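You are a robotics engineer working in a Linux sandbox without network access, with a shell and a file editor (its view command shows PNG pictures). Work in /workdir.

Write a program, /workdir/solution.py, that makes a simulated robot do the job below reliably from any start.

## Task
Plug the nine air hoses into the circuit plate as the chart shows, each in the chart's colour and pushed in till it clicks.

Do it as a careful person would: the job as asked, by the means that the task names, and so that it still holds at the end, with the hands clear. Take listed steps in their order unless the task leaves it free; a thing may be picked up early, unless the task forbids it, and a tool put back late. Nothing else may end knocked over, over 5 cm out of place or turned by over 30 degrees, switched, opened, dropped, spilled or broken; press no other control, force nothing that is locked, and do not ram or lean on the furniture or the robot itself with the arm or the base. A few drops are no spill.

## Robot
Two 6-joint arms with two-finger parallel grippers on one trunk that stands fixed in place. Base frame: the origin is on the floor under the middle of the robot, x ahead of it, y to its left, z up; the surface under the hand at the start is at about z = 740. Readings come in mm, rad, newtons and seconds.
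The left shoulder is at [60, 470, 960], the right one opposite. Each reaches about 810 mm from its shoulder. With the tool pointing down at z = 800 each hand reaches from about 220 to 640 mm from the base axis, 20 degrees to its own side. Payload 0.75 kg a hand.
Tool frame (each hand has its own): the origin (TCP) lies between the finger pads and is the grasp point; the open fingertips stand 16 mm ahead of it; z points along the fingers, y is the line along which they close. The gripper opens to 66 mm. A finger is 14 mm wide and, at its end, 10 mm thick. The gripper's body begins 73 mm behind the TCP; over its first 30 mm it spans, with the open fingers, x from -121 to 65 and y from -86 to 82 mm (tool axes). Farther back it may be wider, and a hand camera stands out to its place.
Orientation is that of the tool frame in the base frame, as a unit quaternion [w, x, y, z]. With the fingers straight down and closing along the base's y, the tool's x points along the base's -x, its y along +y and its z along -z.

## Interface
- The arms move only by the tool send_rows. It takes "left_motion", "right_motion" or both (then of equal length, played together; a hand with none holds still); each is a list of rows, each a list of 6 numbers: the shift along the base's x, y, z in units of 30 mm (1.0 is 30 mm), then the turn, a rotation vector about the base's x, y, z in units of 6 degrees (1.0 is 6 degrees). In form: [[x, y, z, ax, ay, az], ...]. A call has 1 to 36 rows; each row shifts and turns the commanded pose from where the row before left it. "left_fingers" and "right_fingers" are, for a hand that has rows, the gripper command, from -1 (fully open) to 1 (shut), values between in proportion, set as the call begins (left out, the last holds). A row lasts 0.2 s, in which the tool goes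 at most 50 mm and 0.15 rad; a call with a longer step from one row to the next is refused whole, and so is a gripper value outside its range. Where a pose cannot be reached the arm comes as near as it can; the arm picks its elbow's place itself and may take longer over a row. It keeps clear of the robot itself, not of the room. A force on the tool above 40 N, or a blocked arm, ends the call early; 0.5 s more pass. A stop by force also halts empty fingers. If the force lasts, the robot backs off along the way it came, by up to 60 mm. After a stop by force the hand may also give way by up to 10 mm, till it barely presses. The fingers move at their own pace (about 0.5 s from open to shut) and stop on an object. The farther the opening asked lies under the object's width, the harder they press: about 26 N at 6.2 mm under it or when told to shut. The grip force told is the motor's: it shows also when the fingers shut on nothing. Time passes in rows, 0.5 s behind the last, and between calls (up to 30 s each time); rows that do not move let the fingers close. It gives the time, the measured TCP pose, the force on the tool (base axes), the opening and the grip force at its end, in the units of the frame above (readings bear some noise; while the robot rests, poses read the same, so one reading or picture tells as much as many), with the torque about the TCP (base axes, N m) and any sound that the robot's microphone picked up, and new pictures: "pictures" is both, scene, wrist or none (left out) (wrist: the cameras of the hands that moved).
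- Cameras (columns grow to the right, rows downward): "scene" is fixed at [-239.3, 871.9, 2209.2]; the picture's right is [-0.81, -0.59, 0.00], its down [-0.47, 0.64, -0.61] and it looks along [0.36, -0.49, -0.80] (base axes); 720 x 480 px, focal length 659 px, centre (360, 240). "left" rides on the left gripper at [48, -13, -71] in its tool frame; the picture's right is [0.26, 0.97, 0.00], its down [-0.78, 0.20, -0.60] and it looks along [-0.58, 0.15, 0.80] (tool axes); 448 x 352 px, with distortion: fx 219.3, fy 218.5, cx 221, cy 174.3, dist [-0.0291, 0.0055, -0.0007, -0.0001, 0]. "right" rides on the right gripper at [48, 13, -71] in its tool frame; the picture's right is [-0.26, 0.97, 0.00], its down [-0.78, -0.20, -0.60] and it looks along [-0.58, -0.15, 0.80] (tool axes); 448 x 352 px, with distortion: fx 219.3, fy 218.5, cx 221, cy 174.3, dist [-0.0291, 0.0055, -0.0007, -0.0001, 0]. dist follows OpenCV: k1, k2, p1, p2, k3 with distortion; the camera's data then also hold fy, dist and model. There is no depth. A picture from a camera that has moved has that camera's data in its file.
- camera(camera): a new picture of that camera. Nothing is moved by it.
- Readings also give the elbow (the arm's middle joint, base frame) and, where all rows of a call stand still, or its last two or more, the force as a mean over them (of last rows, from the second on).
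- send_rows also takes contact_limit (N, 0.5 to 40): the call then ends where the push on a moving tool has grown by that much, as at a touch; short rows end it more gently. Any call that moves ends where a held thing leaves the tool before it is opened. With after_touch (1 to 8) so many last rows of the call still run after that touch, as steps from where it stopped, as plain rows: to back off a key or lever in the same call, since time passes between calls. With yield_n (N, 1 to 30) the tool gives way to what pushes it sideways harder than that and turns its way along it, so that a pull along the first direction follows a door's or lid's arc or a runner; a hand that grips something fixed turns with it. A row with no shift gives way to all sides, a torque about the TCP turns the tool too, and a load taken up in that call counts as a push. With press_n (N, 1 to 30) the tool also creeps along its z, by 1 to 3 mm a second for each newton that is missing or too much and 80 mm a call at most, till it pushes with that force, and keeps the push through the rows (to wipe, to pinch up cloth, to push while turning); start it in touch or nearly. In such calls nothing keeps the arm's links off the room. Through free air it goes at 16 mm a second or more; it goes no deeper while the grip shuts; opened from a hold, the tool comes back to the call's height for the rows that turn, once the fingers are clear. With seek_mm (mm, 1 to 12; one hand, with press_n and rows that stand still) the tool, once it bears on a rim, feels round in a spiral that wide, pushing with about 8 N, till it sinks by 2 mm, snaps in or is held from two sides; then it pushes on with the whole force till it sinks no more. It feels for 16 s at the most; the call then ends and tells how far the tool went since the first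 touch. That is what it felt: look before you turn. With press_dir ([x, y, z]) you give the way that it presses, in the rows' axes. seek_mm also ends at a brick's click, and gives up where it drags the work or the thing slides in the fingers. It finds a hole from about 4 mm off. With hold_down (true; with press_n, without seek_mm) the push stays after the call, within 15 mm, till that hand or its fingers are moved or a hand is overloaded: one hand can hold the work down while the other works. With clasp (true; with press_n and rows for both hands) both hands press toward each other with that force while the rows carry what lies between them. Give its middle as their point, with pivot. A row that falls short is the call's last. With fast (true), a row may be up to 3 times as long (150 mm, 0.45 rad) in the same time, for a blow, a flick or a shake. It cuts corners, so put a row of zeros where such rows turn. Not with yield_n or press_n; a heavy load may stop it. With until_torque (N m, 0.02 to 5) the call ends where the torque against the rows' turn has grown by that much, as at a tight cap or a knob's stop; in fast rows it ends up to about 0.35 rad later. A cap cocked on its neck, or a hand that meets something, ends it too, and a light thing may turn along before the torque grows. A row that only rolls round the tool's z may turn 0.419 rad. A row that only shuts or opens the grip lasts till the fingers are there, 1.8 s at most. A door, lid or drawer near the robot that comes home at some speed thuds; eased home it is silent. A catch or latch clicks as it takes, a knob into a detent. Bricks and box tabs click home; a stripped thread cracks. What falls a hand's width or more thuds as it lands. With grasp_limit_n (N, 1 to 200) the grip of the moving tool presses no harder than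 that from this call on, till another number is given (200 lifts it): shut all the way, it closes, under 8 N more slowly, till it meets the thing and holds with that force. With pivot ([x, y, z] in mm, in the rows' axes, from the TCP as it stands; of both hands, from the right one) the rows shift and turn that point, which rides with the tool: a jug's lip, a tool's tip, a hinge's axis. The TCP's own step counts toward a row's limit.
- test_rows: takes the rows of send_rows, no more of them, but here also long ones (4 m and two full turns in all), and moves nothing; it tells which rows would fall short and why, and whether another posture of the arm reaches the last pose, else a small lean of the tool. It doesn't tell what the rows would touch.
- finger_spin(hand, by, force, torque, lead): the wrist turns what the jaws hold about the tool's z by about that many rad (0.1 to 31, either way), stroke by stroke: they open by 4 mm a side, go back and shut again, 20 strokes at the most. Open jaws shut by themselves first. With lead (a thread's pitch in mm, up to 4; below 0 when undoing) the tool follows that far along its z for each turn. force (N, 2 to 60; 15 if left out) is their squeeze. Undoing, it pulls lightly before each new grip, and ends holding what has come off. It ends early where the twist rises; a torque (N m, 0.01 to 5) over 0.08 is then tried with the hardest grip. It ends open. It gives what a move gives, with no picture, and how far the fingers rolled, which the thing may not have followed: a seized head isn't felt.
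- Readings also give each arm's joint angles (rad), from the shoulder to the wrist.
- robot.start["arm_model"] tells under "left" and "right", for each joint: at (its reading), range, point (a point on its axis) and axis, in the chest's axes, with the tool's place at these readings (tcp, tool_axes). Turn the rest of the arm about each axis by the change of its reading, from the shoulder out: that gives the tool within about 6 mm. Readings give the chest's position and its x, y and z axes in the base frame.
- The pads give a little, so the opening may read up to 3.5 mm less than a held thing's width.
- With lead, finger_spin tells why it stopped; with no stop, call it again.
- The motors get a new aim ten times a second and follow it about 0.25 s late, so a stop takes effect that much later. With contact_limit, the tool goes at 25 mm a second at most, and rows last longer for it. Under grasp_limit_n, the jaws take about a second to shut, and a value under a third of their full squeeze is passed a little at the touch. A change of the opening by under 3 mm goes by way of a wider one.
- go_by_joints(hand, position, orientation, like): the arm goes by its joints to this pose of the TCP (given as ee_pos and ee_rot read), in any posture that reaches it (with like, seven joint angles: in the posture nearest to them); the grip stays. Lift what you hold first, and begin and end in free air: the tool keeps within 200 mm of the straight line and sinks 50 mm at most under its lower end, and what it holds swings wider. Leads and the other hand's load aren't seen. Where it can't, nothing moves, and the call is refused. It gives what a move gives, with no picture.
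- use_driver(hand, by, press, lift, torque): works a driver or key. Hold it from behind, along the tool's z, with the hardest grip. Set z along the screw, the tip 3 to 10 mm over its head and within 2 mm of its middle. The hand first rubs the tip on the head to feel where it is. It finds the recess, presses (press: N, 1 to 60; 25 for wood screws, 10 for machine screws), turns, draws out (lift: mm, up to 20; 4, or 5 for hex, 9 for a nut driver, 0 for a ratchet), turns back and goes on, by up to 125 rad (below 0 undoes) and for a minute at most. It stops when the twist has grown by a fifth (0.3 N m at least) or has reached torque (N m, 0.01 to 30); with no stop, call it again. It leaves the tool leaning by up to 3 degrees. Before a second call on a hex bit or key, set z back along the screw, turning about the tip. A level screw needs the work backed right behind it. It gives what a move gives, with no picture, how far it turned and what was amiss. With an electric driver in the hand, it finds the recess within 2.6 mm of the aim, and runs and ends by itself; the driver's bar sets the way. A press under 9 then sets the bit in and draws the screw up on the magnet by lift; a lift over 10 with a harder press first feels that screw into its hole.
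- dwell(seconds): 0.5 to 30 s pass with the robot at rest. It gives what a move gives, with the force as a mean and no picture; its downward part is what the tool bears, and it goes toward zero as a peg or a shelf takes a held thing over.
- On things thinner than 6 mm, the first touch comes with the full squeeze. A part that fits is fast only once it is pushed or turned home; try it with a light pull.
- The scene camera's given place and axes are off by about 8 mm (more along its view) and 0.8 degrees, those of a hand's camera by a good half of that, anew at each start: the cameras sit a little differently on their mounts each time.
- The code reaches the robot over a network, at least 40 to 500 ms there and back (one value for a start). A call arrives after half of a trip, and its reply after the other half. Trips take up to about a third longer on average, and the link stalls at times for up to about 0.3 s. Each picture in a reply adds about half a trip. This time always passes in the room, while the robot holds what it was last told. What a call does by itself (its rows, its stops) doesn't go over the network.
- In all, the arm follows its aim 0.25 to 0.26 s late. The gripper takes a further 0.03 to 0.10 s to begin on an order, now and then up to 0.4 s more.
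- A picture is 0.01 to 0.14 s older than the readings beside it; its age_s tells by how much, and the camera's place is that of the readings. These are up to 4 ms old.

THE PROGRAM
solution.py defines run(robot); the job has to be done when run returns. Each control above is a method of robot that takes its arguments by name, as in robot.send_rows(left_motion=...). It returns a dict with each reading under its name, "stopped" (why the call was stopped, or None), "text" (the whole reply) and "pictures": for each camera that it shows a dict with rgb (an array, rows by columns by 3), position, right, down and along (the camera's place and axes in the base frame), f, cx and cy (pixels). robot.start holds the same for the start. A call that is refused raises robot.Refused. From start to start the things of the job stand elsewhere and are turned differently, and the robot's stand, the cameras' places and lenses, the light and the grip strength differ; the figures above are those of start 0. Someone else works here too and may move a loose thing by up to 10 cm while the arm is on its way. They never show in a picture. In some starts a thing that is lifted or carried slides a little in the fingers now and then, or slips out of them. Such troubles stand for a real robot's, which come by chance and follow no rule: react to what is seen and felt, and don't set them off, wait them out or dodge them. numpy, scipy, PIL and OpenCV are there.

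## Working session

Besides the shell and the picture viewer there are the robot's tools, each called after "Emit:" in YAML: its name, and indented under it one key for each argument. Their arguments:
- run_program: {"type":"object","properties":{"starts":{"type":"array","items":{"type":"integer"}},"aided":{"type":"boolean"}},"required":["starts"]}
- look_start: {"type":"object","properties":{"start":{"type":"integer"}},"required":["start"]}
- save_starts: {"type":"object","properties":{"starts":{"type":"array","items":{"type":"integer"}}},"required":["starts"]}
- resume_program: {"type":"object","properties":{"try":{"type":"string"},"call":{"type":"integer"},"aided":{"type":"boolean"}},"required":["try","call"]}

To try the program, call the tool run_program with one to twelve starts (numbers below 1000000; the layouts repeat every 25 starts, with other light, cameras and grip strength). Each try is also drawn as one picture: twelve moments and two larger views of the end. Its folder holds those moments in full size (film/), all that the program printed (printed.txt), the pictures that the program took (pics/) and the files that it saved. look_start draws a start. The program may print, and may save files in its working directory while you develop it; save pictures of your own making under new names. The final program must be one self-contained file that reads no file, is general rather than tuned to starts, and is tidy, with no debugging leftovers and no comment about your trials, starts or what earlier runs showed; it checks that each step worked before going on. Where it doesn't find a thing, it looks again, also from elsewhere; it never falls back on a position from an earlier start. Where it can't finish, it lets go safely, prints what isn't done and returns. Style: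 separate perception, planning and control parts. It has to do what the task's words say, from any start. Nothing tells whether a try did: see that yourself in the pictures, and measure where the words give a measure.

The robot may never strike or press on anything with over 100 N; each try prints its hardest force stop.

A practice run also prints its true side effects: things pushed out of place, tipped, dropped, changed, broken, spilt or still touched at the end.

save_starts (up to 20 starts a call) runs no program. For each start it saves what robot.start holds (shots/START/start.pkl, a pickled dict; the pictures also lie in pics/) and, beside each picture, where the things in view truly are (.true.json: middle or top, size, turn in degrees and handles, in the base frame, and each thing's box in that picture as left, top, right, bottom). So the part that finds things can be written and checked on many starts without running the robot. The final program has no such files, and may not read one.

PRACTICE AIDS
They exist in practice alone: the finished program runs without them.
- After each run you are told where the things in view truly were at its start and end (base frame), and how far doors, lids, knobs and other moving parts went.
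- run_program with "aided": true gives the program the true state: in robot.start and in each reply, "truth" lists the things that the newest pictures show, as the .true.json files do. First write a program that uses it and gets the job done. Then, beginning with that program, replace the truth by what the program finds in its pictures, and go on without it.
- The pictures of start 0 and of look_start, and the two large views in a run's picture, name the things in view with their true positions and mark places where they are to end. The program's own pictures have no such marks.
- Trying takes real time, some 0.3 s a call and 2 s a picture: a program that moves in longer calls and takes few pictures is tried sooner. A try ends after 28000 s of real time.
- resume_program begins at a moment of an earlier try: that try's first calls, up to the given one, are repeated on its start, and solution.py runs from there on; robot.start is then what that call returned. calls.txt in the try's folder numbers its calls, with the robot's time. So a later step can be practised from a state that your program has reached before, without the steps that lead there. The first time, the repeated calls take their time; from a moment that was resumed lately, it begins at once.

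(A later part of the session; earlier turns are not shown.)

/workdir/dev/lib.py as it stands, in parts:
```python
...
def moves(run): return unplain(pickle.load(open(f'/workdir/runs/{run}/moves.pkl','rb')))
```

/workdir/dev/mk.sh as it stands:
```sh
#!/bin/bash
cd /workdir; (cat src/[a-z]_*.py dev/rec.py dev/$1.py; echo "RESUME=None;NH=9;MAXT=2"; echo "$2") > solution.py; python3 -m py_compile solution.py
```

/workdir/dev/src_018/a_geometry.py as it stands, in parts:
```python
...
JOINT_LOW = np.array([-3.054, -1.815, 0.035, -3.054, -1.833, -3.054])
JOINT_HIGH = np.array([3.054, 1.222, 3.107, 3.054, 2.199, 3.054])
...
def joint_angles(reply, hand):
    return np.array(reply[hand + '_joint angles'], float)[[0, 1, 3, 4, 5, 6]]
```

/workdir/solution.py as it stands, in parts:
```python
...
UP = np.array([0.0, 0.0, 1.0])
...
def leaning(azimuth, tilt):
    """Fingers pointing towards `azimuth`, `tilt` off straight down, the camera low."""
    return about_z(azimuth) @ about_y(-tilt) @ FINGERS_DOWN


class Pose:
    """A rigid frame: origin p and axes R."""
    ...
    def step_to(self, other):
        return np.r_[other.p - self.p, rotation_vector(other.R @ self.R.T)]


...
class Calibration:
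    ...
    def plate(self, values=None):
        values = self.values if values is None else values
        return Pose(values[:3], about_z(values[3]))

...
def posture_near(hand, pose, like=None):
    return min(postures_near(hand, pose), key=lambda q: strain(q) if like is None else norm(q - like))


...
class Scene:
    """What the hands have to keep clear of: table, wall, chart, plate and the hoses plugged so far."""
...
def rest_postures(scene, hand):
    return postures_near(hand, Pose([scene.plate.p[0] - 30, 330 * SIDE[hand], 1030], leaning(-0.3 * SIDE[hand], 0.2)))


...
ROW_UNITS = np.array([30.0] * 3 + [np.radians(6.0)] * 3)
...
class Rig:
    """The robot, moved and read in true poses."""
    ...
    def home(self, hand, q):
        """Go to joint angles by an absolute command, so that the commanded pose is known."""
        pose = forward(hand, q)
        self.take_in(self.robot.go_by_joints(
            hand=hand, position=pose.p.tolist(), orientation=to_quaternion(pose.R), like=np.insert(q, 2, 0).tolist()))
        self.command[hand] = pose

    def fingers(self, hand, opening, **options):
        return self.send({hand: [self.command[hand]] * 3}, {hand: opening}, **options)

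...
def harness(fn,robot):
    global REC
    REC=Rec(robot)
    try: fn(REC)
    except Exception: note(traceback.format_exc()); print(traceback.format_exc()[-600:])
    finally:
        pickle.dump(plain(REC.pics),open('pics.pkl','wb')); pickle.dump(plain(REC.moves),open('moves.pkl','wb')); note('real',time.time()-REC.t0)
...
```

Emit:
run_program:
  starts: [25,26,27,29,33,34,43,48]

```text
start 25: the program ran to its end; ended at 1354 s after 734 calls; force stops 11, the hardest at 63 N; side effects: air blue2 hose is still touched; picture: runs/019_start25/film.png
truly, at the start (base frame, mm): air hose middle [443.0, 358.0, 743.0]; hose plug middle [298.0, 351.0, 747.0], turned -87.0 degrees; hose plug middle [588.0, 365.0, 747.0], turned -87.0 degrees; air hose middle [397.0, 312.0, 743.0]; hose plug middle [252.0, 307.0, 747.0], turned -88.0 degrees; hose plug middle [542.0, 316.0, 747.0], turned -88.0 degrees; air hose middle [457.0, 256.0, 743.0]; hose plug middle [315.0, 284.0, 747.0], turned -101.0 degrees; hose plug middle [600.0, 228.0, 747.0], turned -101.0 degrees; air hose middle [395.0, 214.0, 743.0]; hose plug middle [275.0, 211.0, 747.0], turned -89.0 degrees; hose plug middle [515.0, 217.0, 747.0], turned -89.0 degrees; air hose middle [395.0, 175.0, 743.0]; hose plug middle [274.0, 176.0, 747.0], turned -90.0 degrees; hose plug middle [515.0, 175.0, 747.0], turned -90.0 degrees; air hose middle [363.0, -332.0, 743.0]
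truly, at the end (base frame, mm): air hose middle [361.0, -172.0, 869.0]; hose plug middle [293.0, -112.0, 805.0], turned -100.0 degrees; hose plug middle [398.0, -241.0, 806.0], turned 151.0 degrees; air hose middle [351.0, -39.0, 861.0]; hose plug middle [310.0, -32.0, 796.0], turned -98.0 degrees; hose plug middle [361.0, -70.0, 806.0], turned 112.0 degrees; air hose middle [457.0, 256.0, 743.0]; hose plug middle [315.0, 284.0, 747.0], turned -101.0 degrees; hose plug middle [600.0, 228.0, 747.0], turned -101.0 degrees; air hose middle [394.0, -171.0, 871.0]; hose plug middle [400.0, -198.0, 805.0], turned 25.0 degrees; hose plug middle [374.0, -134.0, 805.0], turned 64.0 degrees; air hose middle [366.0, 30.0, 870.0]; hose plug middle [375.0, -6.0, 805.0], turned -69.0 degrees; hose plug middle [337.0, 64.0, 806.0], turned 38.0 degrees; air hose middle [451.0, -95.0, 861.0]
TROUBLE 399 ['P3', 'R1'] the hanging plug is not in view
TROUBLE 636 ['P2', 'V1'] the plug does not click into V1
TROUBLE 713 ['P2', 'V1'] a move was stopped: stopped in row 3 (left hand): the force on the too
TROUBLE 718 ['P1', 'S1'] a move was stopped: stopped in row 3 (left hand): the force on the too
TROUBLE 722 ['P1', 'S1'] a move was stopped: stopped in row 3 (left hand): the force on the too
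TROUBLE 726 ['P1', 'S1'] a move was stopped: stopped in row 3 (left hand): the force on the too
TROUBLE 730 ['P1', 'S1'] a move was stopped: stopped in row 3 (left hand): the force on the too
TROUBLE 734 ['P1', 'S1'] a move was stopped: stopped in row 3 (left hand): the force on the too

start 26: the program ran to its end; ended at 1891 s after 1118 calls; force stops 0; side effects: air blue2 a is still touched; air blue2 b is still touched; picture: runs/019_start26/film.png
truly, at the start (base frame, mm): air hose middle [479.0, 370.0, 743.0]; hose plug middle [339.0, 410.0, 747.0], turned -106.0 degrees; hose plug middle [618.0, 329.0, 747.0], turned -106.0 degrees; air hose middle [520.0, 197.0, 743.0]; hose plug middle [375.0, 193.0, 747.0], turned -88.0 degrees; hose plug middle [665.0, 201.0, 747.0], turned -88.0 degrees; air hose middle [461.0, 281.0, 743.0]; hose plug middle [316.0, 273.0, 747.0], turned -87.0 degrees; hose plug middle [607.0, 289.0, 747.0], turned -87.0 degrees; air hose middle [429.0, 245.0, 743.0]; hose plug middle [309.0, 242.0, 747.0], turned -89.0 degrees; hose plug middle [549.0, 248.0, 747.0], turned -89.0 degrees; air hose middle [348.0, 234.0, 745.0]; hose plug middle [235.0, 210.0, 747.0], turned -92.0 degrees; hose plug middle [443.0, 304.0, 748.0], turned -42.0 degrees; air hose middle [364.0, -321.0, 743.0]
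truly, at the end (base frame, mm): air hose middle [332.0, -95.0, 875.0]; hose plug middle [360.0, -70.0, 806.0], turned -135.0 degrees; hose plug middle [292.0, -69.0, 805.0], turned 40.0 degrees; air hose middle [320.0, 24.0, 920.0]; hose plug middle [291.0, 75.0, 856.0], turned 170.0 degrees; hose plug middle [294.0, -23.0, 855.0], turned 123.0 degrees; air hose middle [358.0, -178.0, 871.0]; hose plug middle [294.0, -112.0, 806.0], turned -143.0 degrees; hose plug middle [399.0, -241.0, 805.0], turned 138.0 degrees; air hose middle [355.0, 21.0, 869.0]; hose plug middle [375.0, -6.0, 805.0], turned -53.0 degrees; hose plug middle [338.0, 64.0, 805.0], turned 34.0 degrees; air hose middle [399.0, -171.0, 870.0]; hose plug middle [398.0, -198.0, 805.0], turned -53.0 degrees; hose plug middle [375.0, -134.0, 805.0], turned 64.0 degrees; air hose middle [442.0, -22.0, 853.0]
TROUBLE 495 ['P3', 'R1'] the plug does not click into P3
TROUBLE 528 ['P2', 'V1'] the left arm cannot reach [ 557.  345. 1207.]
TROUBLE 621 ['P2', 'V1'] the plug does not click into P2
TROUBLE 796 ['P1', 'S1'] the plug does not click into P1
TROUBLE 879 ['P1', 'S1'] the plug does not click into P1
TROUBLE 981 ['P1', 'S1'] the plug does not click into P1
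TROUBLE 1052 ['P1', 'S1'] the plug does not click into P1
TROUBLE 1118 ['P1', 'S1'] the plug does not click into P1

start 27: the program ran to its end; ended at 381 s after 223 calls; force stops 0; side effects: none; picture: runs/019_start27/film.png
truly, at the start (base frame, mm): air hose middle [492.0, 298.0, 743.0]; hose plug middle [347.0, 286.0, 747.0], turned -86.0 degrees; hose plug middle [637.0, 310.0, 747.0], turned -85.0 degrees; air hose middle [412.0, 274.0, 750.0]; hose plug middle [275.0, 311.0, 747.0], turned -94.0 degrees; hose plug middle [528.0, 194.0, 750.0], turned -135.0 degrees; air hose middle [423.0, 258.0, 743.0]; hose plug middle [278.0, 256.0, 747.0], turned -89.0 degrees; hose plug middle [568.0, 260.0, 747.0], turned -89.0 degrees; air hose middle [380.0, 217.0, 743.0]; hose plug middle [259.0, 216.0, 747.0], turned -90.0 degrees; hose plug middle [500.0, 215.0, 747.0], turned -90.0 degrees; air hose middle [420.0, 170.0, 743.0]; hose plug middle [300.0, 167.0, 747.0], turned -88.0 degrees; hose plug middle [540.0, 171.0, 747.0], turned -90.0 degrees; air hose middle [533.0, -331.0, 748.0]
truly, at the end (base frame, mm): air hose middle [492.0, 298.0, 743.0]; hose plug middle [347.0, 286.0, 747.0], turned -86.0 degrees; hose plug middle [637.0, 310.0, 747.0], turned -85.0 degrees; air hose middle [412.0, 274.0, 750.0]; hose plug middle [275.0, 311.0, 747.0], turned -94.0 degrees; hose plug middle [528.0, 194.0, 750.0], turned -135.0 degrees; air hose middle [423.0, 258.0, 743.0]; hose plug middle [278.0, 256.0, 747.0], turned -89.0 degrees; hose plug middle [568.0, 260.0, 747.0], turned -89.0 degrees; air hose middle [380.0, 217.0, 743.0]; hose plug middle [259.0, 216.0, 747.0], turned -90.0 degrees; hose plug middle [500.0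, 215.0, 747.0], turned -90.0 degrees; air hose middle [420.0, 170.0, 743.0]; hose plug middle [300.0, 167.0, 747.0], turned -88.0 degrees; hose plug middle [540.0, 171.0, 747.0], turned -90.0 degrees; air hose middle [537.0, -315.0, 750.0]
TROUBLE 153 ['V2', 'B1'] the plug is not where it was
TROUBLE 166 ['V2', 'B1'] the plug is not where it was
TROUBLE 185 ['V2', 'B1'] the plug is not where it was
TROUBLE 204 ['V2', 'B1'] the plug is not where it was
TROUBLE 223 ['V2', 'B1'] the plug is not where it was

start 29: the program ran to its end; ended at 1145 s after 656 calls; force stops 0; side effects: none; picture: runs/019_start29/film.png
truly, at the start (base frame, mm): air hose middle [574.0, 323.0, 743.0]; hose plug middle [434.0, 361.0, 747.0], turned -105.0 degrees; hose plug middle [714.0, 285.0, 747.0], turned -105.0 degrees; air hose middle [456.0, 305.0, 743.0]; hose plug middle [316.0, 347.0, 747.0], turned -107.0 degrees; hose plug middle [595.0, 263.0, 747.0], turned -107.0 degrees; air hose middle [458.0, 214.0, 743.0]; hose plug middle [313.0, 216.0, 747.0], turned -91.0 degrees; hose plug middle [604.0, 212.0, 747.0], turned -91.0 degrees; air hose middle [565.0, 165.0, 743.0]; hose plug middle [446.0, 152.0, 747.0], turned -83.0 degrees; hose plug middle [685.0, 179.0, 747.0], turned -83.0 degrees; air hose middle [444.0, 134.0, 743.0]; hose plug middle [324.0, 124.0, 747.0], turned -85.0 degrees; hose plug middle [564.0, 144.0, 747.0], turned -85.0 degrees; air hose middle [479.0, -399.0, 743.0]
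truly, at the end (base frame, mm): air hose middle [358.0, -46.0, 878.0]; hose plug middle [343.0, 13.0, 805.0], turned -145.0 degrees; hose plug middle [342.0, -78.0, 805.0], turned 110.0 degrees; air hose middle [393.0, -114.0, 879.0]; hose plug middle [343.0, -120.0, 805.0], turned -112.0 degrees; hose plug middle [410.0, -120.0, 805.0], turned 107.0 degrees; air hose middle [407.0, -226.0, 871.0]; hose plug middle [342.0, -163.0, 805.0], turned -124.0 degrees; hose plug middle [448.0, -292.0, 806.0], turned 162.0 degrees; air hose middle [418.0, -19.0, 868.0]; hose plug middle [388.0, 14.0, 806.0], turned 177.0 degrees; hose plug middle [423.0, -57.0, 805.0], turned 149.0 degrees; air hose middle [451.0, -220.0, 869.0]; hose plug middle [449.0, -247.0, 805.0], turned -73.0 degrees; hose plug middle [424.0, -185.0, 805.0], turned 54.0 degrees; air hose middle [509.0, -149.0, 852.0]
TROUBLE 360 ['S2', 'V14'] the plug is not where it was
TROUBLE 583 ['P1', 'S1'] the plug is not where it was
done

start 33: the program ran to its end; ended at 1158 s after 665 calls; force stops 0; side effects: none; picture: runs/019_start33/film.png
truly, at the start (base frame, mm): air hose middle [547.0, 321.0, 743.0]; hose plug middle [402.0, 328.0, 747.0], turned -93.0 degrees; hose plug middle [692.0, 313.0, 747.0], turned -93.0 degrees; air hose middle [501.0, 274.0, 743.0]; hose plug middle [356.0, 290.0, 747.0], turned -96.0 degrees; hose plug middle [645.0, 258.0, 747.0], turned -96.0 degrees; air hose middle [490.0, 232.0, 743.0]; hose plug middle [346.0, 246.0, 747.0], turned -96.0 degrees; hose plug middle [635.0, 218.0, 747.0], turned -96.0 degrees; air hose middle [464.0, 198.0, 743.0]; hose plug middle [344.0, 212.0, 747.0], turned -97.0 degrees; hose plug middle [583.0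, 184.0, 747.0], turned -97.0 degrees; air hose middle [460.0, 145.0, 743.0]; hose plug middle [340.0, 153.0, 747.0], turned -94.0 degrees; hose plug middle [580.0, 137.0, 747.0], turned -94.0 degrees; air hose middle [452.0, -356.0, 743.0]
truly, at the end (base frame, mm): air hose middle [399.0, -44.0, 881.0]; hose plug middle [392.0, -78.0, 806.0], turned -69.0 degrees; hose plug middle [393.0, 13.0, 805.0], turned 28.0 degrees; air hose middle [439.0, -121.0, 881.0]; hose plug middle [460.0, -120.0, 805.0], turned -74.0 degrees; hose plug middle [392.0, -120.0, 805.0], turned 72.0 degrees; air hose middle [451.0, -232.0, 871.0]; hose plug middle [498.0, -291.0, 805.0], turned -33.0 degrees; hose plug middle [393.0, -162.0, 805.0], turned 41.0 degrees; air hose middle [499.0, -239.0, 826.0]; hose plug middle [475.0, -185.0, 806.0], turned -37.0 degrees; hose plug middle [498.0, -248.0, 805.0], turned 37.0 degrees; air hose middle [461.0, -27.0, 870.0]; hose plug middle [474.0, -56.0, 805.0], turned -31.0 degrees; hose plug middle [438.0, 13.0, 805.0], turned 27.0 degrees; air hose middle [543.0, -59.0, 864.0]
TROUBLE 225 ['V4', 'A1'] the plug is not where it was
done

start 34: the program ran to its end; ended at 644 s after 364 calls; force stops 0; side effects: none; picture: runs/019_start34/film.png
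truly, at the start (base frame, mm): air hose middle [547.0, 399.0, 743.0]; hose plug middle [402.0, 411.0, 747.0], turned -95.0 degrees; hose plug middle [692.0, 387.0, 747.0], turned -95.0 degrees; air hose middle [502.0, 307.0, 743.0]; hose plug middle [357.0, 308.0, 747.0], turned -90.0 degrees; hose plug middle [648.0, 305.0, 747.0], turned -91.0 degrees; air hose middle [459.0, 272.0, 743.0]; hose plug middle [313.0, 269.0, 747.0], turned -89.0 degrees; hose plug middle [604.0, 274.0, 747.0], turned -89.0 degrees; air hose middle [445.0, 213.0, 743.0]; hose plug middle [325.0, 212.0, 747.0], turned -90.0 degrees; hose plug middle [565.0, 214.0, 747.0], turned -90.0 degrees; air hose middle [518.0, 193.0, 743.0]; hose plug middle [398.0, 199.0, 747.0], turned -93.0 degrees; hose plug middle [638.0, 187.0, 747.0], turned -93.0 degrees; air hose middle [492.0, -336.0, 743.0]
truly, at the end (base frame, mm): air hose middle [547.0, 399.0, 743.0]; hose plug middle [402.0, 411.0, 747.0], turned -95.0 degrees; hose plug middle [692.0, 387.0, 747.0], turned -95.0 degrees; air hose middle [502.0, 307.0, 743.0]; hose plug middle [357.0, 308.0, 747.0], turned -90.0 degrees; hose plug middle [648.0, 305.0, 747.0], turned -91.0 degrees; air hose middle [459.0, 272.0, 743.0]; hose plug middle [604.0, 274.0, 747.0], turned -89.0 degrees; air hose middle [445.0, -168.0, 871.0]; hose plug middle [424.0, -134.0, 805.0], turned -123.0 degrees; hose plug middle [450.0, -198.0, 806.0], turned -126.0 degrees; air hose middle [518.0, 193.0, 743.0]; hose plug middle [398.0, 199.0, 747.0], turned -93.0 degrees; hose plug middle [638.0, 187.0, 747.0], turned -93.0 degrees; air hose middle [542.0, 115.0, 870.0]; hose plug middle [500.0, 104.0, 805.0], turned -24.0 degrees
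TROUBLE 306 ['S2', 'V14'] the plug is not where it was
TROUBLE 319 ['S2', 'V14'] the plug is not where it was
TROUBLE 332 ['S2', 'V14'] the plug is not where it was
TROUBLE 347 ['S2', 'V14'] the plug is not where it was
TROUBLE 364 ['S2', 'V14'] the plug is not where it was

start 43: the program ran to its end; ended at 1485 s after 882 calls; force stops 0; side effects: none; picture: runs/019_start43/film.png
truly, at the start (base frame, mm): air hose middle [590.0, 353.0, 743.0]; hose plug middle [468.0, 430.0, 747.0], turned -124.0 degrees; hose plug middle [726.0, 317.0, 747.0], turned -85.0 degrees; air hose middle [484.0, 356.0, 744.0]; hose plug middle [345.0, 316.0, 747.0], turned -76.0 degrees; hose plug middle [625.0, 388.0, 747.0], turned -83.0 degrees; air hose middle [548.0, 250.0, 744.0]; hose plug middle [405.0, 278.0, 747.0], turned -97.0 degrees; hose plug middle [692.0, 238.0, 747.0], turned -87.0 degrees; air hose middle [513.0, 256.0, 743.0]; hose plug middle [399.0, 219.0, 747.0], turned -78.0 degrees; hose plug middle [627.0, 290.0, 747.0], turned -79.0 degrees; air hose middle [465.0, 182.0, 743.0]; hose plug middle [346.0, 168.0, 747.0], turned -83.0 degrees; hose plug middle [585.0, 196.0, 747.0], turned -83.0 degrees; air hose middle [459.0, -311.0, 743.0]
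truly, at the end (base frame, mm): air hose middle [404.0, 11.0, 882.0]; hose plug middle [392.0, -28.0, 806.0], turned -66.0 degrees; hose plug middle [392.0, 63.0, 805.0], turned 33.0 degrees; air hose middle [443.0, -63.0, 881.0]; hose plug middle [393.0, -70.0, 805.0], turned -93.0 degrees; hose plug middle [460.0, -70.0, 806.0], turned 129.0 degrees; air hose middle [451.0, -180.0, 868.0]; hose plug middle [498.0, -242.0, 805.0], turned -99.0 degrees; hose plug middle [392.0, -112.0, 806.0], turned 146.0 degrees; air hose middle [494.0, -167.0, 872.0]; hose plug middle [474.0, -134.0, 805.0], turned -130.0 degrees; hose plug middle [498.0, -197.0, 806.0], turned 163.0 degrees; air hose middle [481.0, 34.0, 848.0]; hose plug middle [474.0, -7.0, 805.0], turned -28.0 degrees; hose plug middle [438.0, 63.0, 805.0], turned -36.0 degrees; air hose middle [548.0, -12.0, 861.0]
TROUBLE 194 ['V2', 'B1'] a move was stopped: stopped in row 8 (right hand): the held thing left
TROUBLE 273 ['V4', 'A1'] the hanging plug is not in view
TROUBLE 505 ['S2', 'V14'] the plug has shifted in the fingers
TROUBLE 620 ['S2', 'V14'] the plug does not click into V14
done

start 48: the program ran to its end; ended at 1570 s after 1077 calls; force stops 1, the hardest at 40 N; side effects: none; picture: runs/019_start48/film.png
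truly, at the start (base frame, mm): air hose middle [474.0, 374.0, 743.0]; hose plug middle [329.0, 373.0, 747.0], turned -90.0 degrees; hose plug middle [619.0, 374.0, 747.0], turned -90.0 degrees; air hose middle [465.0, 321.0, 743.0]; hose plug middle [320.0, 329.0, 747.0], turned -93.0 degrees; hose plug middle [610.0, 312.0, 747.0], turned -93.0 degrees; air hose middle [489.0, 254.0, 743.0]; hose plug middle [345.0, 267.0, 747.0], turned -95.0 degrees; hose plug middle [634.0, 240.0, 747.0], turned -96.0 degrees; air hose middle [440.0, 206.0, 744.0]; hose plug middle [329.0, 161.0, 747.0], turned -62.0 degrees; hose plug middle [556.0, 232.0, 747.0], turned -86.0 degrees; air hose middle [363.0, 214.0, 743.0]; hose plug middle [245.0, 236.0, 747.0], turned -101.0 degrees; hose plug middle [482.0, 192.0, 747.0], turned -100.0 degrees; air hose middle [481.0, -350.0, 746.0]
truly, at the end (base frame, mm): air hose middle [334.0, -114.0, 808.0]; hose plug middle [253.0, -150.0, 763.0], turned 69.0 degrees; hose plug middle [294.0, -71.0, 805.0], turned 82.0 degrees; air hose middle [342.0, -181.0, 867.0]; hose plug middle [399.0, -241.0, 806.0], turned -57.0 degrees; hose plug middle [293.0, -111.0, 806.0], turned 17.0 degrees; air hose middle [295.0, -17.0, 846.0]; hose plug middle [314.0, -39.0, 770.0], turned -4.0 degrees; hose plug middle [294.0, 64.0, 805.0], turned -9.0 degrees; air hose middle [358.0, 23.0, 869.0]; hose plug middle [375.0, -6.0, 805.0], turned -157.0 degrees; hose plug middle [338.0, 63.0, 805.0], turned 140.0 degrees; air hose middle [394.0, -171.0, 871.0]; hose plug middle [399.0, -198.0, 806.0], turned 17.0 degrees; hose plug middle [374.0, -134.0, 805.0], turned 65.0 degrees; air hose middle [436.0, -14.0, 866.0]
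TROUBLE 41 ['A2', 'C1'] the hanging plug is not in view
TROUBLE 459 ['P3', 'R1'] the plug does not click into P3
TROUBLE 530 ['P3', 'R1'] the plug does not click into P3
TROUBLE 616 ['P3', 'R1'] the plug does not click into P3
TROUBLE 673 ['P2', 'V1'] a move was stopped: stopped in row 9 (right hand): the force on the to
TROUBLE 921 ['P1', 'S1'] the plug does not click into S1
TROUBLE 998 ['P1', 'S1'] the plug does not click into S1
TROUBLE 1062 ['P1', 'S1'] the plug does not click into S1
done
```

```bash
cd /workdir; for s in 25 26 48 43; do echo == $s; grep -E "SEATED|TROUBLE|heard.: .*(pop|thud)|real" runs/019_start$s/log.txt | awk '/SEATED/{printf "%s:%s:%s ", $3,substr($4,1,1),$5; next}{print substr($0,1,40) " ... " substr($0,length($0)-70)}' ; done; for s in 29 33; do grep -E "SEATED" runs/019_start$s/log.txt | awk '/SEATED/{printf "%s:%s:%s ", $3,substr($4,1,1),$5}'; echo; done
```

```text
== 25
C1:l:0 A2:r:0 B2:r:0 C2:l:0 V2:l:0 B1:r:1 A1:l:0 V4:r:0 R2:r:0 V12:l:0 V14:r:1 S2:l:0    # TROUBLE the hanging plug is not in  ...    # TROUBLE the hanging plug is not in view
R1:r:2 P3:l:2    # TROUBLE the plug does not click int ...    # TROUBLE the plug does not click into V1
V1:r:3 P2:l:0    # TROUBLE a move was stopped: stopped ...  (hand on the robot's body); the commanded pose is now the measured one
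   # TROUBLE in regroup a move was stopp ...  (hand on the robot's body); the commanded pose is now the measured one
   # TROUBLE a move was stopped: stopped ...  (hand on the robot's body); the commanded pose is now the measured one
   # TROUBLE in regroup a move was stopp ...  (hand on the robot's body); the commanded pose is now the measured one
   # TROUBLE a move was stopped: stopped ...  (hand on the robot's body); the commanded pose is now the measured one
   # TROUBLE in regroup a move was stopp ...  (hand on the robot's body); the commanded pose is now the measured one
   # TROUBLE a move was stopped: stopped ...  (hand on the robot's body); the commanded pose is now the measured one
   # TROUBLE in regroup a move was stopp ...  (hand on the robot's body); the commanded pose is now the measured one
   # TROUBLE a move was stopped: stopped ...  (hand on the robot's body); the commanded pose is now the measured one
   # TROUBLE in regroup a move was stopp ...  (hand on the robot's body); the commanded pose is now the measured one
   # TROUBLE a move was stopped: stopped ...  (hand on the robot's body); the commanded pose is now the measured one
   # real 2323.74 ...    # real 2323.74
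== 26
C1:l:0 A2:r:0 B2:r:0 C2:l:0 V2:l:0 B1:r:2 A1:l:0 V4:r:0 R2:r:3 V12:l:0 V14:r:0 S2:l:0 R1:r:1    # TROUBLE the plug does not click int ...    # TROUBLE the plug does not click into P3
P3:l:0    # TROUBLE the left arm cannot reach [ ...    # TROUBLE the left arm cannot reach [ 557.  345. 1207.]
V1:r:0    # TROUBLE the plug does not click int ...    # TROUBLE the plug does not click into P2
P2:l:0    # TROUBLE the plug does not click int ...    # TROUBLE the plug does not click into P1
   # TROUBLE the plug does not click int ...    # TROUBLE the plug does not click into P1
   # TROUBLE the plug does not click int ...    # TROUBLE the plug does not click into P1
   # TROUBLE the plug does not click int ...    # TROUBLE the plug does not click into P1
   # TROUBLE the plug does not click int ...    # TROUBLE the plug does not click into P1
   # real 3193.74 ...    # real 3193.74
== 48
   # TROUBLE the hanging plug is not in  ...    # TROUBLE the hanging plug is not in view
C1:l:0 A2:r:0 B2:r:0 C2:l:0 V2:l:0 B1:r:0 A1:l:0 V4:r:0 R2:r:0 V12:l:0 V14:r:0 S2:l:0 R1:r:2    # TROUBLE the plug does not click int ...    # TROUBLE the plug does not click into P3
   # TROUBLE the plug does not click int ...    # TROUBLE the plug does not click into P3
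   # TROUBLE the plug does not click int ...    # TROUBLE the plug does not click into P3
P3:l:0 V1:r:0    # TROUBLE a move was stopped: stopped ... gs are from after the stop); the commanded pose is now the measured one
676 send_rows t=1072.3 right n=6 p=[314. ... 6 p=[314.6, -121.4, 988.5] F=[0.5, 1.0, -4.4] w=26.3   {'heard': 'pop'}
P2:l:3 P1:r:3    # TROUBLE the plug does not click int ...    # TROUBLE the plug does not click into S1
   # TROUBLE the plug does not click int ...    # TROUBLE the plug does not click into S1
   # TROUBLE the plug does not click int ...    # TROUBLE the plug does not click into S1
S1:l:0    # real 2835.78 ...    # real 2835.78
== 43
C1:l:0 A2:l:0 C2:r:2 B2:l:0 194 send_rows t=332.6 right n=19 p=[561. ...  the tool; the commanded pose is now the measured one {'heard': 'thud'}
   # TROUBLE a move was stopped: stopped ... he held thing left the tool; the commanded pose is now the measured one
V2:l:0 B1:r:0    # TROUBLE the hanging plug is not in  ...    # TROUBLE the hanging plug is not in view
V4:r:0 A1:l:0 R2:r:6 V12:l:0    # TROUBLE the plug has shifted in the ...    # TROUBLE the plug has shifted in the fingers
S2:l:1    # TROUBLE the plug does not click int ...    # TROUBLE the plug does not click into V14
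V14:r:2 P3:l:6 R1:r:0 V1:r:0 P2:l:1 P1:r:0 S1:l:0    # real 2505.16 ...    # real 2505.16
A2:r:0 C1:l:0 C2:r:0 B2:l:0 V2:l:0 B1:r:0 A1:l:0 V4:r:0 R2:r:1 V12:r:3 S2:l:0 V14:r:1 P3:l:1 R1:r:0 V1:r:0 P2:l:0 P1:r:1 S1:l:0 
A2:r:0 C1:l:0 C2:r:0 B2:r:0 V2:r:0 B1:r:1 A1:l:0 V4:r:0 V12:r:0 R2:r:3 S2:l:0 V14:r:1 P3:l:0 R1:r:0 V1:r:3 P2:l:0 P1:r:0 S1:l:0 
```

View /workdir/runs/019_start33/film.png

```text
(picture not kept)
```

```bash
cd /workdir; export OMP_NUM_THREADS=1 OPENBLAS_NUM_THREADS=1; awk '$1>=395 && $1<=497 && $2!="" {on=1} $1==498{exit} on' runs/019_start26/log.txt | grep -E "camera|held|expected|landing|SEATED|TROUBLE|>> (plug_in|close)" | cut -c1-170 | head -50; awk '$1==450{on=1} $1==475{exit} on' runs/019_start26/log.txt | cut -c1-140
```

```text
396 camera {'camera': 'right'}
398 camera {'camera': 'right'}
   # >> close right
403 camera {'camera': 'right'}
   # expected [ 2.9 -0.6  9.7] ax[0.81 0.   0.59] q0.92 ang 54.1 got [ 3.3 -0.8 10.7] ax[0.84 0.02 0.54] q0.77 ang 57.0
   # >> plug_in
408 camera {'camera': 'right'}
   # held [ 3.5 -0.7 10.6] ax[0.84 0.01 0.54] q0.77 ang 57.1 port True [-0.53  0.37 -0.74]
   # landing [-0.11 -0.01 -0.32]
   # landing [-0.61 -0.02 -2.52]
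   # SEATED R1 right 1 [-0.61 -0.02 -2.52] [-0.39 -0.07 -8.97]
   # >> plug_in
427 camera {'camera': 'left'}
   # held [ 0.  -0.2 12.4] ax[0.68 0.04 0.73] q0.90 ang 43.0 port True [-0.27  0.42 -0.74]
   # landing [-0.26 -1.19 -0.82]
   # landing [ 3.56 -0.13 -2.76]
   # landing [ 2.57 -4.09  2.8 ]
456 camera {'camera': 'left'}
   # held [-0.4 -0.3 11.7] ax[0.72 0.05 0.69] q0.90 ang 46.5 port True [-0.14  0.47 -0.42]
   # landing [-0.02 -3.73  0.41]
   # landing [-0.97  1.31  0.07]
   # landing [ 1.83  0.33 -1.24]
477 camera {'camera': 'left'}
   # held [-0.5  0.1 12.5] ax[0.73 0.05 0.68] q0.90 ang 47.0 port True [-0.21  0.44 -0.61]
   # landing [-1.64 -3.55 -0.62]
   # landing [-1.27 -1.06  0.5 ]
   # landing [-4.2   1.33  0.45]
   # TROUBLE the plug does not click into P3
450 send_rows t=862.6 left n=4 p=[280.1, -120.1, 834.2] F=[-0.7, 8.9, 2.1] w=12.2   
   # above [ 1.99 -6.39 12.23] for [-0.   0.5  0. ]
451 send_rows t=863.8 left n=2 p=[281.1, -117.5, 824.7] F=[1.8, -10.8, -2.7] w=12.2   
   # landing [ 2.57 -4.09  2.8 ]
452 send_rows t=865.4 left n=4 p=[280.6, -119.5, 820.6] F=[-2.5, 10.9, 5.8] w=12.2   
   # push 5 [ 1.12 -6.86 -1.32]
453 send_rows t=866.8 left n=3 p=[280.8, -120.7, 820.4] F=[-1.9, 8.3, 9.9] w=12.2   
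   # push 8 [ 1.32 -8.16 -1.52]
454 send_rows t=869.2 left n=8 p=[280.9, -127.6, 838.6] F=[1.5, -9.4, -4.3] w=12.2   
455 send_rows t=870.8 left n=4 p=[279.2, -119.7, 846.6] F=[1.8, -12.8, -5.0] w=12.2   
456 camera {'camera': 'left'}
   # held [-0.4 -0.3 11.7] ax[0.72 0.05 0.69] q0.90 ang 46.5 port True [-0.14  0.47 -0.42]
457 send_rows t=873.6 left n=6 p=[278.2, -114.3, 833.9] F=[-0.2, -0.8, 2.1] w=12.2   
458 send_rows t=875.0 left n=3 p=[278.6, -112.4, 823.9] F=[-0.7, 3.7, 2.3] w=12.2   
   # above [-0.85  1.79  2.92] for [-0.   0.5  0. ]
459 send_rows t=876.2 left n=2 p=[278.5, -117.4, 821.4] F=[-0.1, 3.6, 1.9] w=12.2   
   # landing [-0.02 -3.73  0.41]
460 send_rows t=877.6 left n=3 p=[278.3, -117.7, 820.3] F=[-2.0, 7.5, 4.7] w=12.2   {'left hand out of reach, approached as far as the arm c
   # push 5 [-0.86 -3.92 -0.69]
461 send_rows t=878.6 left n=4 p=[278.4, -117.8, 820.3] F=[-1.8, 8.9, 4.5] w=12.2   {'left hand out of reach, approached as far as the arm c
   # push 8 [-0.7  -4.04 -0.67]
462 send_rows t=879.6 left n=10 p=[278.4, -117.9, 820.3] F=[-0.6, 7.6, 4.2] w=12.2   {'left hand out of reach, approached as far as the arm 
   # push 11 [-0.71 -4.17 -0.67]
463 send_rows t=881.6 left n=6 p=[278.3, -119.3, 831.5] F=[0.9, -3.5, -4.0] w=12.2   
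464 send_rows t=882.8 left n=2 p=[278.8, -114.1, 832.2] F=[1.5, -7.8, -3.9] w=12.2   
465 send_rows t=884.6 left n=5 p=[278.5, -114.2, 827.8] F=[0.2, -0.9, 2.6] w=12.2   
   # above [-0.06 -0.31  6.98] for [-0.   0.5  0. ]
466 send_rows t=886.0 left n=3 p=[278.0, -112.6, 820.9] F=[-0.6, 0.5, 2.1] w=12.2   {'left hand out of reach, approached as far as the arm c
   # landing [-0.97  1.31  0.07]
467 send_rows t=887.0 left n=3 p=[278.0, -112.6, 820.7] F=[-0.9, 1.1, 2.3] w=12.2   {'left hand out of reach, approached as far as the arm c
   # push 5 [-0.72  1.46 -0.13]
468 send_rows t=888.0 left n=9 p=[278.0, -112.5, 820.4] F=[-0.1, 1.9, 1.8] w=12.2   {'left hand out of reach, approached as far as the arm c
   # push 8 [-0.72  1.57 -0.42]
469 send_rows t=890.0 left n=6 p=[278.4, -113.7, 830.2] F=[0.6, -5.1, -4.6] w=12.2   
470 send_rows t=891.4 left n=3 p=[281.0, -116.7, 834.3] F=[-1.8, 8.2, 1.2] w=12.2   
471 send_rows t=892.9 left n=3 p=[280.0, -113.2, 824.9] F=[0.9, -1.2, 0.9] w=12.2   
   # above [0.91 1.09 4.  ] for [1.  0.5 0. ]
472 send_rows t=894.1 left n=2 p=[280.6, -114.2, 819.6] F=[-1.2, 9.3, 2.4] w=12.2   
   # landing [ 1.83  0.33 -1.24]
473 send_rows t=895.3 left n=3 p=[280.8, -114.3, 819.5] F=[-1.6, 9.6, 3.4] w=12.2   {'left hand out of reach, approached as far as the arm c
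   # push 5 [ 2.07 -0.08 -1.33]
474 send_rows t=896.3 left n=9 p=[280.8, -114.4, 819.4] F=[-1.1, 9.2, 2.7] w=12.2   {'left hand out of reach, approached as far as the arm c
   # push 8 [ 2.07 -0.18 -1.44]
```

```bash
cd /workdir; export OMP_NUM_THREADS=1 OPENBLAS_NUM_THREADS=1; grep -h "out of reach" runs/019_start*/log.txt | sed 's/.*{.\(left\|right\) hand/\1/' | sed 's/[0-9.]\+/N/g' | cut -c1-260 | sort | uniq -c | sort -rn | head; for s in 25 26 29 33 43 48; do echo $s $(grep -c "out of reach" runs/019_start$s/log.txt); done; grep -E "^(460|466) " runs/019_start26/log.txt; python3 - <<'E'
exec(open('dev/lib.py').read())
M=moves('019_start26')
for n,h,c,o,k in M:
    if 444<=n<=474: print(n,h,joint_angles(o,h),'cmd-meas',c.p-np.array(o[h+'_ee_pos']))
print(JOINT_LOW,JOINT_HIGH)
E
```

```text
    268 left out of reach, approached as far as the arm can': "row N (row N: the arm would meet the robot's body; short by N mm and N rad)"}
    244 right out of reach, approached as far as the arm can': "row N (row N: the arm would meet the robot's body; short by N mm and N rad)"}
      7 left out of reach, approached as far as the arm can': "row N (row N: the arm can't take that pose from this posture; short by N mm and N rad)"}
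      6 right out of reach, approached as far as the arm can': "row N (row N: the arm can't take that pose from this posture; short by N mm and N rad)"}
      4 left out of reach, approached as far as the arm can': 'row N (row N: the arm is stretched; short by N mm and N rad)'}
      1 right out of reach, approached as far as the arm can': 'row N (row N: the arm is stretched; short by N mm and N rad)'}
      1 left out of reach, approached as far as the arm can': "row N (row N: the arm would meet the robot's body; short by N mm and N rad)", 'heard': 'snap'}
25 16
26 248
29 0
33 0
43 11
48 256
460 send_rows t=877.6 left n=3 p=[278.3, -117.7, 820.3] F=[-2.0, 7.5, 4.7] w=12.2   {'left hand out of reach, approached as far as the arm can': "row 3 (row 3: the arm would meet the robot's body; short by 3.0 mm and 0.0 rad)"}
466 send_rows t=886.0 left n=3 p=[278.0, -112.6, 820.9] F=[-0.6, 0.5, 2.1] w=12.2   {'left hand out of reach, approached as far as the arm can': "row 3 (row 3: the arm would meet the robot's body; short by 4.0 mm and 0.0 rad)"}
444 left [ 1.41  1.02  0.92 -0.84  1.06  1.55] cmd-meas [ -4.31   9.31 -31.17]
445 left [ 1.41  1.02  0.92 -0.82  1.06  1.54] cmd-meas [ 2.1  -7.4  36.06]
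446 left [ 1.41  1.02  0.91 -0.8   1.06  1.54] cmd-meas [  2.78 -10.29  41.56]
447 left [ 1.4   1.02  0.89 -0.78  1.09  1.53] cmd-meas [  2.45 -10.63  40.47]
448 left [ 1.4   0.99  0.83 -0.78  1.09  1.54] cmd-meas [ 1.35  3.15 18.68]
449 left [ 1.41  0.94  1.01 -0.82  1.03  1.66] cmd-meas [-1.51 -1.06 20.07]
450 left [ 1.42  0.96  0.97 -0.83  1.02  1.68] cmd-meas [-1.87  0.38  2.6 ]
451 left [ 1.41  0.96  1.01 -0.85  0.99  1.72] cmd-meas [ 1.95  0.42 15.95]
452 left [ 1.41  0.97  1.   -0.84  0.98  1.73] cmd-meas [-0.59  2.5  -1.9 ]
453 left [ 1.41  0.97  0.99 -0.84  0.98  1.73] cmd-meas [ -2.2    4.35 -12.82]
454 left [ 1.41  0.95  0.97 -0.83  0.99  1.72] cmd-meas [ 1.94 -0.55 20.27]
455 left [ 1.42  0.94  0.97 -0.81  1.04  1.66] cmd-meas [-1.4   1.2  16.62]
457 left [ 1.43  0.94  1.04 -0.9   1.01  1.74] cmd-meas [-1.37  3.45 -3.42]
458 left [ 1.43  0.95  1.04 -0.91  1.    1.75] cmd-meas [-1.5   1.5  -2.05]
459 left [ 1.43  0.96  1.03 -0.92  0.99  1.75] cmd-meas [ 0.5   1.46 -0.15]
460 left [ 1.43  0.97  1.02 -0.92  0.99  1.75] cmd-meas [-0.53  2.64 -7.59]
461 left [ 1.43  0.97  1.02 -0.92  0.99  1.75] cmd-meas [ -1.26   4.89 -15.31]
462 left [ 1.43  0.97  1.02 -0.92  0.99  1.75] cmd-meas [ -1.85   7.53 -22.01]
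463 left [ 1.43  0.95  1.02 -0.91  1.    1.74] cmd-meas [ 1.57 -3.3  22.95]
464 left [ 1.43  0.94  1.03 -0.91  1.02  1.75] cmd-meas [-0.34 -3.18 20.69]
465 left [ 1.43  0.95  1.04 -0.93  1.    1.77] cmd-meas [-0.58  0.67  0.11]
466 left [ 1.43  0.96  1.05 -0.93  1.    1.77] cmd-meas [ 3.5   2.12 -4.62]
467 left [ 1.43  0.96  1.05 -0.93  1.    1.77] cmd-meas [-0.24  2.86 -9.93]
468 left [ 1.43  0.96  1.05 -0.93  1.    1.77] cmd-meas [ -0.9    5.1  -15.77]
469 left [ 1.43  0.94  1.04 -0.93  1.01  1.75] cmd-meas [ 1.22 -2.86 22.6 ]
470 left [ 1.43  0.94  1.03 -0.92  1.01  1.76] cmd-meas [ 1.57 -0.05  4.64]
471 left [ 1.43  0.95  1.04 -0.92  1.    1.76] cmd-meas [-2.71  0.14  0.06]
472 left [ 1.43  0.97  1.03 -0.93  1.    1.76] cmd-meas [-0.28 -1.39  1.8 ]
473 left [ 1.43  0.97  1.03 -0.93  1.    1.76] cmd-meas [ -1.46   3.06 -10.19]
474 left [ 1.43  0.97  1.03 -0.93  1.    1.76] cmd-meas [ -2.09   5.25 -15.96]
[-3.05 -1.81  0.04 -3.05 -1.83 -3.05] [3.05 1.22 3.11 3.05 2.2  3.05]
```

```bash
cd /workdir; ls runs/019_start25/film; grep -E "^(70[4-9]|71[0-8]) " runs/019_start25/log.txt | cut -c1-330; python3 - <<'E'
exec(open('dev/lib.py').read())
import glob
fs=sorted(glob.glob('runs/019_start25/film/*'))
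print(fs)
a=cv2.imread('shots/0/pics/000_scene.png'); b=cv2.imread([f for f in fs if 'scene' in f or True][-2])
g=lambda im: (255*(im/255.)**0.55).astype(np.uint8)
cv2.imwrite('v/m.png',np.hstack([g(a),g(cv2.resize(b,(720,480)))]))
E
```

```text
00_0s.png
01_46s.png
02_103s.png
03_148s.png
04_212s.png
05_299s.png
06_467s.png
07_648s.png
08_799s.png
09_946s.png
10_1169s.png
11_1354s.png
704 send_rows t=1296.6 left n=5 p=[284.0, -65.6, 810.2] F=[-5.0, 14.6, 23.3] w=12.7   
705 send_rows t=1298.6 left n=6 p=[284.0, -65.1, 810.2] F=[3.0, -5.3, -2.9] w=12.7   
706 send_rows t=1299.7 left n=2 p=[284.2, -65.2, 810.1] F=[1.8, -8.4, -4.7] w=12.7   
707 send_rows t=1301.8 left n=7 p=[284.3, -65.3, 810.2] F=[1.6, -5.8, -6.5] w=12.7   
708 send_rows t=1303.9 left n=7 p=[284.5, -65.2, 810.4] F=[2.8, -11.1, -7.8] w=12.7   
709 send_rows t=1306.0 left n=7 p=[284.7, -65.1, 810.6] F=[0.8, -9.7, -7.5] w=12.7   
710 send_rows t=1307.8 left n=5 p=[284.9, -65.1, 810.8] F=[-2.9, 4.4, 10.2] w=12.7   
711 send_rows t=1309.5 left n=3 p=[284.8, -62.7, 802.8] F=[-1.2, -1.4, 2.7] w=26.8 {'left_fingers': 0.21212121212121215}  
712 send_rows t=1310.6 left n=6 p=[283.8, -60.8, 800.3] F=[0.5, -3.7, -0.4] w=26.8   {'left hand out of reach, approached as far as the arm can': "row 2 (row 2: the arm would meet the robot's body; short by 9.0 mm and 0.0 rad)"}
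713 send_rows t=1312.2 left n=16 p=[281.9, -59.1, 802.8] F=[3.7, 0.7, -2.6] w=25.2  stopped in row 3 (left hand): the force on the tool passed its limit at 54 N (the readings are from after the  
714 dwell t=1313.9  {'seconds': 1.0}  
715 send_rows t=1315.3 left n=3 p=[282.4, -58.7, 802.9] F=[2.1, -1.2, -1.3] w=26.8 {'left_fingers': 0.21212121212121215}  
716 send_rows t=1316.2 left n=6 p=[282.4, -58.6, 802.9] F=[3.8, -3.1, -5.2] w=26.8   {'left hand out of reach, approached as far as the arm can': "row 1 (row 1: the arm would meet the robot's body; short by 8.0 mm and 0.017 rad)"}
717 send_rows t=1317.7 left n=16 p=[283.1, -55.4, 807.3] F=[-1.7, 7.1, 2.2] w=25.5  stopped in row 3 (left hand): the force on the tool passed its limit at 40 N (the readings are from after the  
718 send_rows t=1322.2 left n=19 p=[279.1, -67.1, 807.2] F=[5.0, 1.9, -5.4] w=57.3 {'left_fingers': -1.0} stopped in row 3 (left hand): the force on the tool passed its limit at 63 N (the readings are from after the  
['runs/019_start25/film/00_0s.png', 'runs/019_start25/film/01_46s.png', 'runs/019_start25/film/02_103s.png', 'runs/019_start25/film/03_148s.png', 'runs/019_start25/film/04_212s.png', 'runs/019_start25/film/05_299s.png', 'runs/019_start25/film/06_467s.png', 'runs/019_start25/film/07_648s.png', 'runs/019_start25/film/08_799s.png', 'runs/019_start25/film/09_946s.png', 'runs/019_start25/film/10_1169s.png', 'runs/019_start25/film/11_1354s.png']
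```

View /workdir/v/m.png

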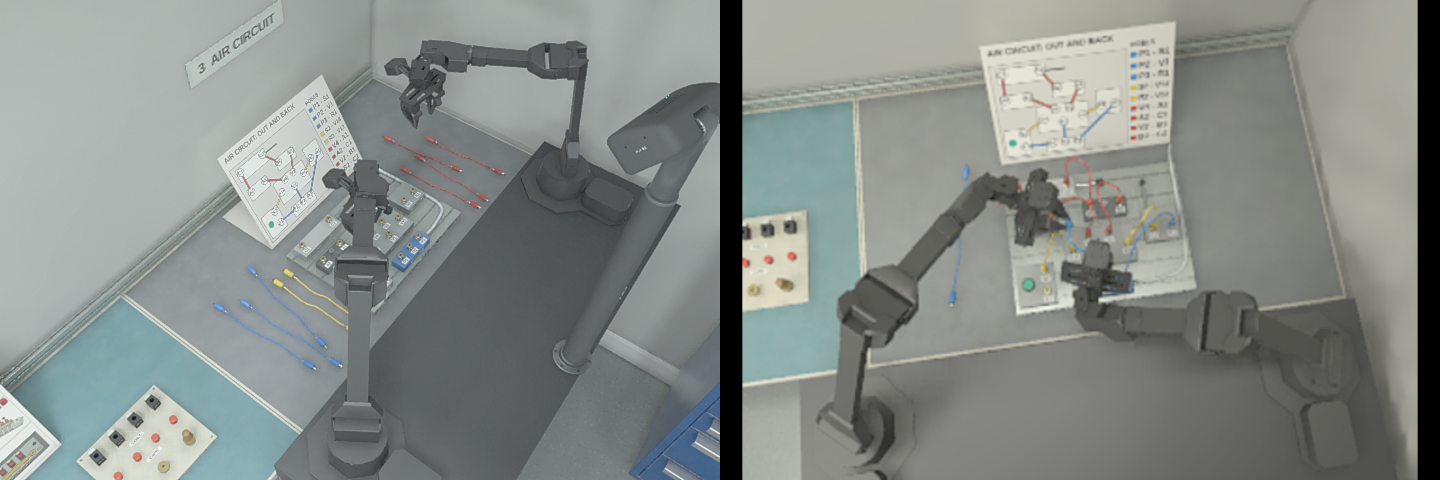

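```bash
cd /workdir; cat > dev/x9.py <<'E'
def go(robot):
    rig=Rig(robot); sc=Scene(rig.calibration.plate()); out=[]
    rig.home('right',min(rest_postures(sc,'right'),key=strain))
    def probe(h,top,step,n=34):
        rows=[(rig.command[h].step_to(top)/ROW_UNITS).tolist()]+[(np.r_[step,0,0,0]/ROW_UNITS).tolist()]*n
        o=robot.r.test_rows(**{h+'_motion':rows}); out.append((h,top.p,top.R,step,o['text'],rig.openings[h]))
        if len(out)<3: print(o)
    h='left'
    rig.home(h,posture_near(h,Pose([300,50,980],leaning(-0.8,0.9))))
    for op in (13,26):
        rig.fingers(h,op)
        for x in (60,120,160,180,200,220): probe(h,Pose([x,50,950],leaning(-1.2,0)),-4*UP)
        for z in (780,800,820): probe(h,Pose([330,50,z],leaning(-1.2,0)),np.array([-4.,0,0]))
        for az in (0,20,40,60,75,90,105,120):
            for tilt in (44,54,62):
                for z in ((790,810,830,850) if op==13 else (810,)):
                    if op==26 and tilt!=54: continue
                    probe(h,Pose([400,-20,z],leaning(-np.radians(az),np.radians(tilt))),np.array([-5.,0,0]))
    pickle.dump(out,open('probe.pkl','wb'))
def run(robot): harness(go,robot)
E
cp solution.py dev/last_solution.py; dev/mk.sh x9 ""
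```

```text
(no output)
```

Emit:
run_program:
  starts: [0]

```text
start 0: the program ran to its end; ended at 16 s after 126 calls; force stops 0; side effects: none; picture: runs/020_start0/film.png
truly, at the start (base frame, mm): air hose middle [443.0, 358.0, 743.0]; hose plug middle [298.0, 351.0, 747.0], turned -87.0 degrees; hose plug middle [588.0, 365.0, 747.0], turned -87.0 degrees; air hose middle [397.0, 312.0, 743.0]; hose plug middle [252.0, 307.0, 747.0], turned -88.0 degrees; hose plug middle [542.0, 316.0, 747.0], turned -88.0 degrees; air hose middle [457.0, 256.0, 743.0]; hose plug middle [315.0, 284.0, 747.0], turned -101.0 degrees; hose plug middle [600.0, 228.0, 747.0], turned -101.0 degrees; air hose middle [395.0, 214.0, 743.0]; hose plug middle [275.0, 211.0, 747.0], turned -89.0 degrees; hose plug middle [515.0, 217.0, 747.0], turned -89.0 degrees; air hose middle [395.0, 175.0, 743.0]; hose plug middle [274.0, 176.0, 747.0], turned -90.0 degrees; hose plug middle [515.0, 175.0, 747.0], turned -90.0 degrees; air hose middle [363.0, -332.0, 743.0]
truly, at the end (base frame, mm): air hose middle [443.0, 358.0, 743.0]; hose plug middle [298.0, 351.0, 747.0], turned -87.0 degrees; hose plug middle [588.0, 365.0, 747.0], turned -87.0 degrees; air hose middle [397.0, 312.0, 743.0]; hose plug middle [252.0, 307.0, 747.0], turned -88.0 degrees; hose plug middle [542.0, 316.0, 747.0], turned -88.0 degrees; air hose middle [457.0, 256.0, 743.0]; hose plug middle [315.0, 284.0, 747.0], turned -101.0 degrees; hose plug middle [600.0, 228.0, 747.0], turned -101.0 degrees; air hose middle [395.0, 214.0, 743.0]; hose plug middle [275.0, 211.0, 747.0], turned -89.0 degrees; hose plug middle [515.0, 217.0, 747.0], turned -89.0 degrees; air hose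 middle [395.0, 175.0, 743.0]; hose plug middle [274.0, 176.0, 747.0], turned -90.0 degrees; hose plug middle [515.0, 175.0, 747.0], turned -90.0 degrees; air hose middle [363.0, -332.0, 743.0]
{'stopped': None, 'text': "left hand would fall short: row 27, 28, 29, 30, 31, 32, 33, 34, 35 (row 27: the arm would meet the robot's body; short by 7.0 mm and 0.0 rad; no clear posture reaches the last pose from here)", 'left hand would fall short': "row 27, 28, 29, 30, 31, 32, 33, 34, 35 (row 27: the arm would meet the robot's body; short by 7.0 mm and 0.0 rad; no clear posture reaches the last pose from here)", 'pictures': {}}
{'stopped': None, 'text': "left hand would fall short: row 27, 28, 29, 30, 31, 32, 33, 34, 35 (row 27: the arm would meet the robot's body; short by 7.0 mm and 0.0 rad; no clear posture reaches the last pose from here)", 'left hand would fall short': "row 27, 28, 29, 30, 31, 32, 33, 34, 35 (row 27: the arm would meet the robot's body; short by 7.0 mm and 0.0 rad; no clear posture reaches the last pose from here)", 'pictures': {}}
```

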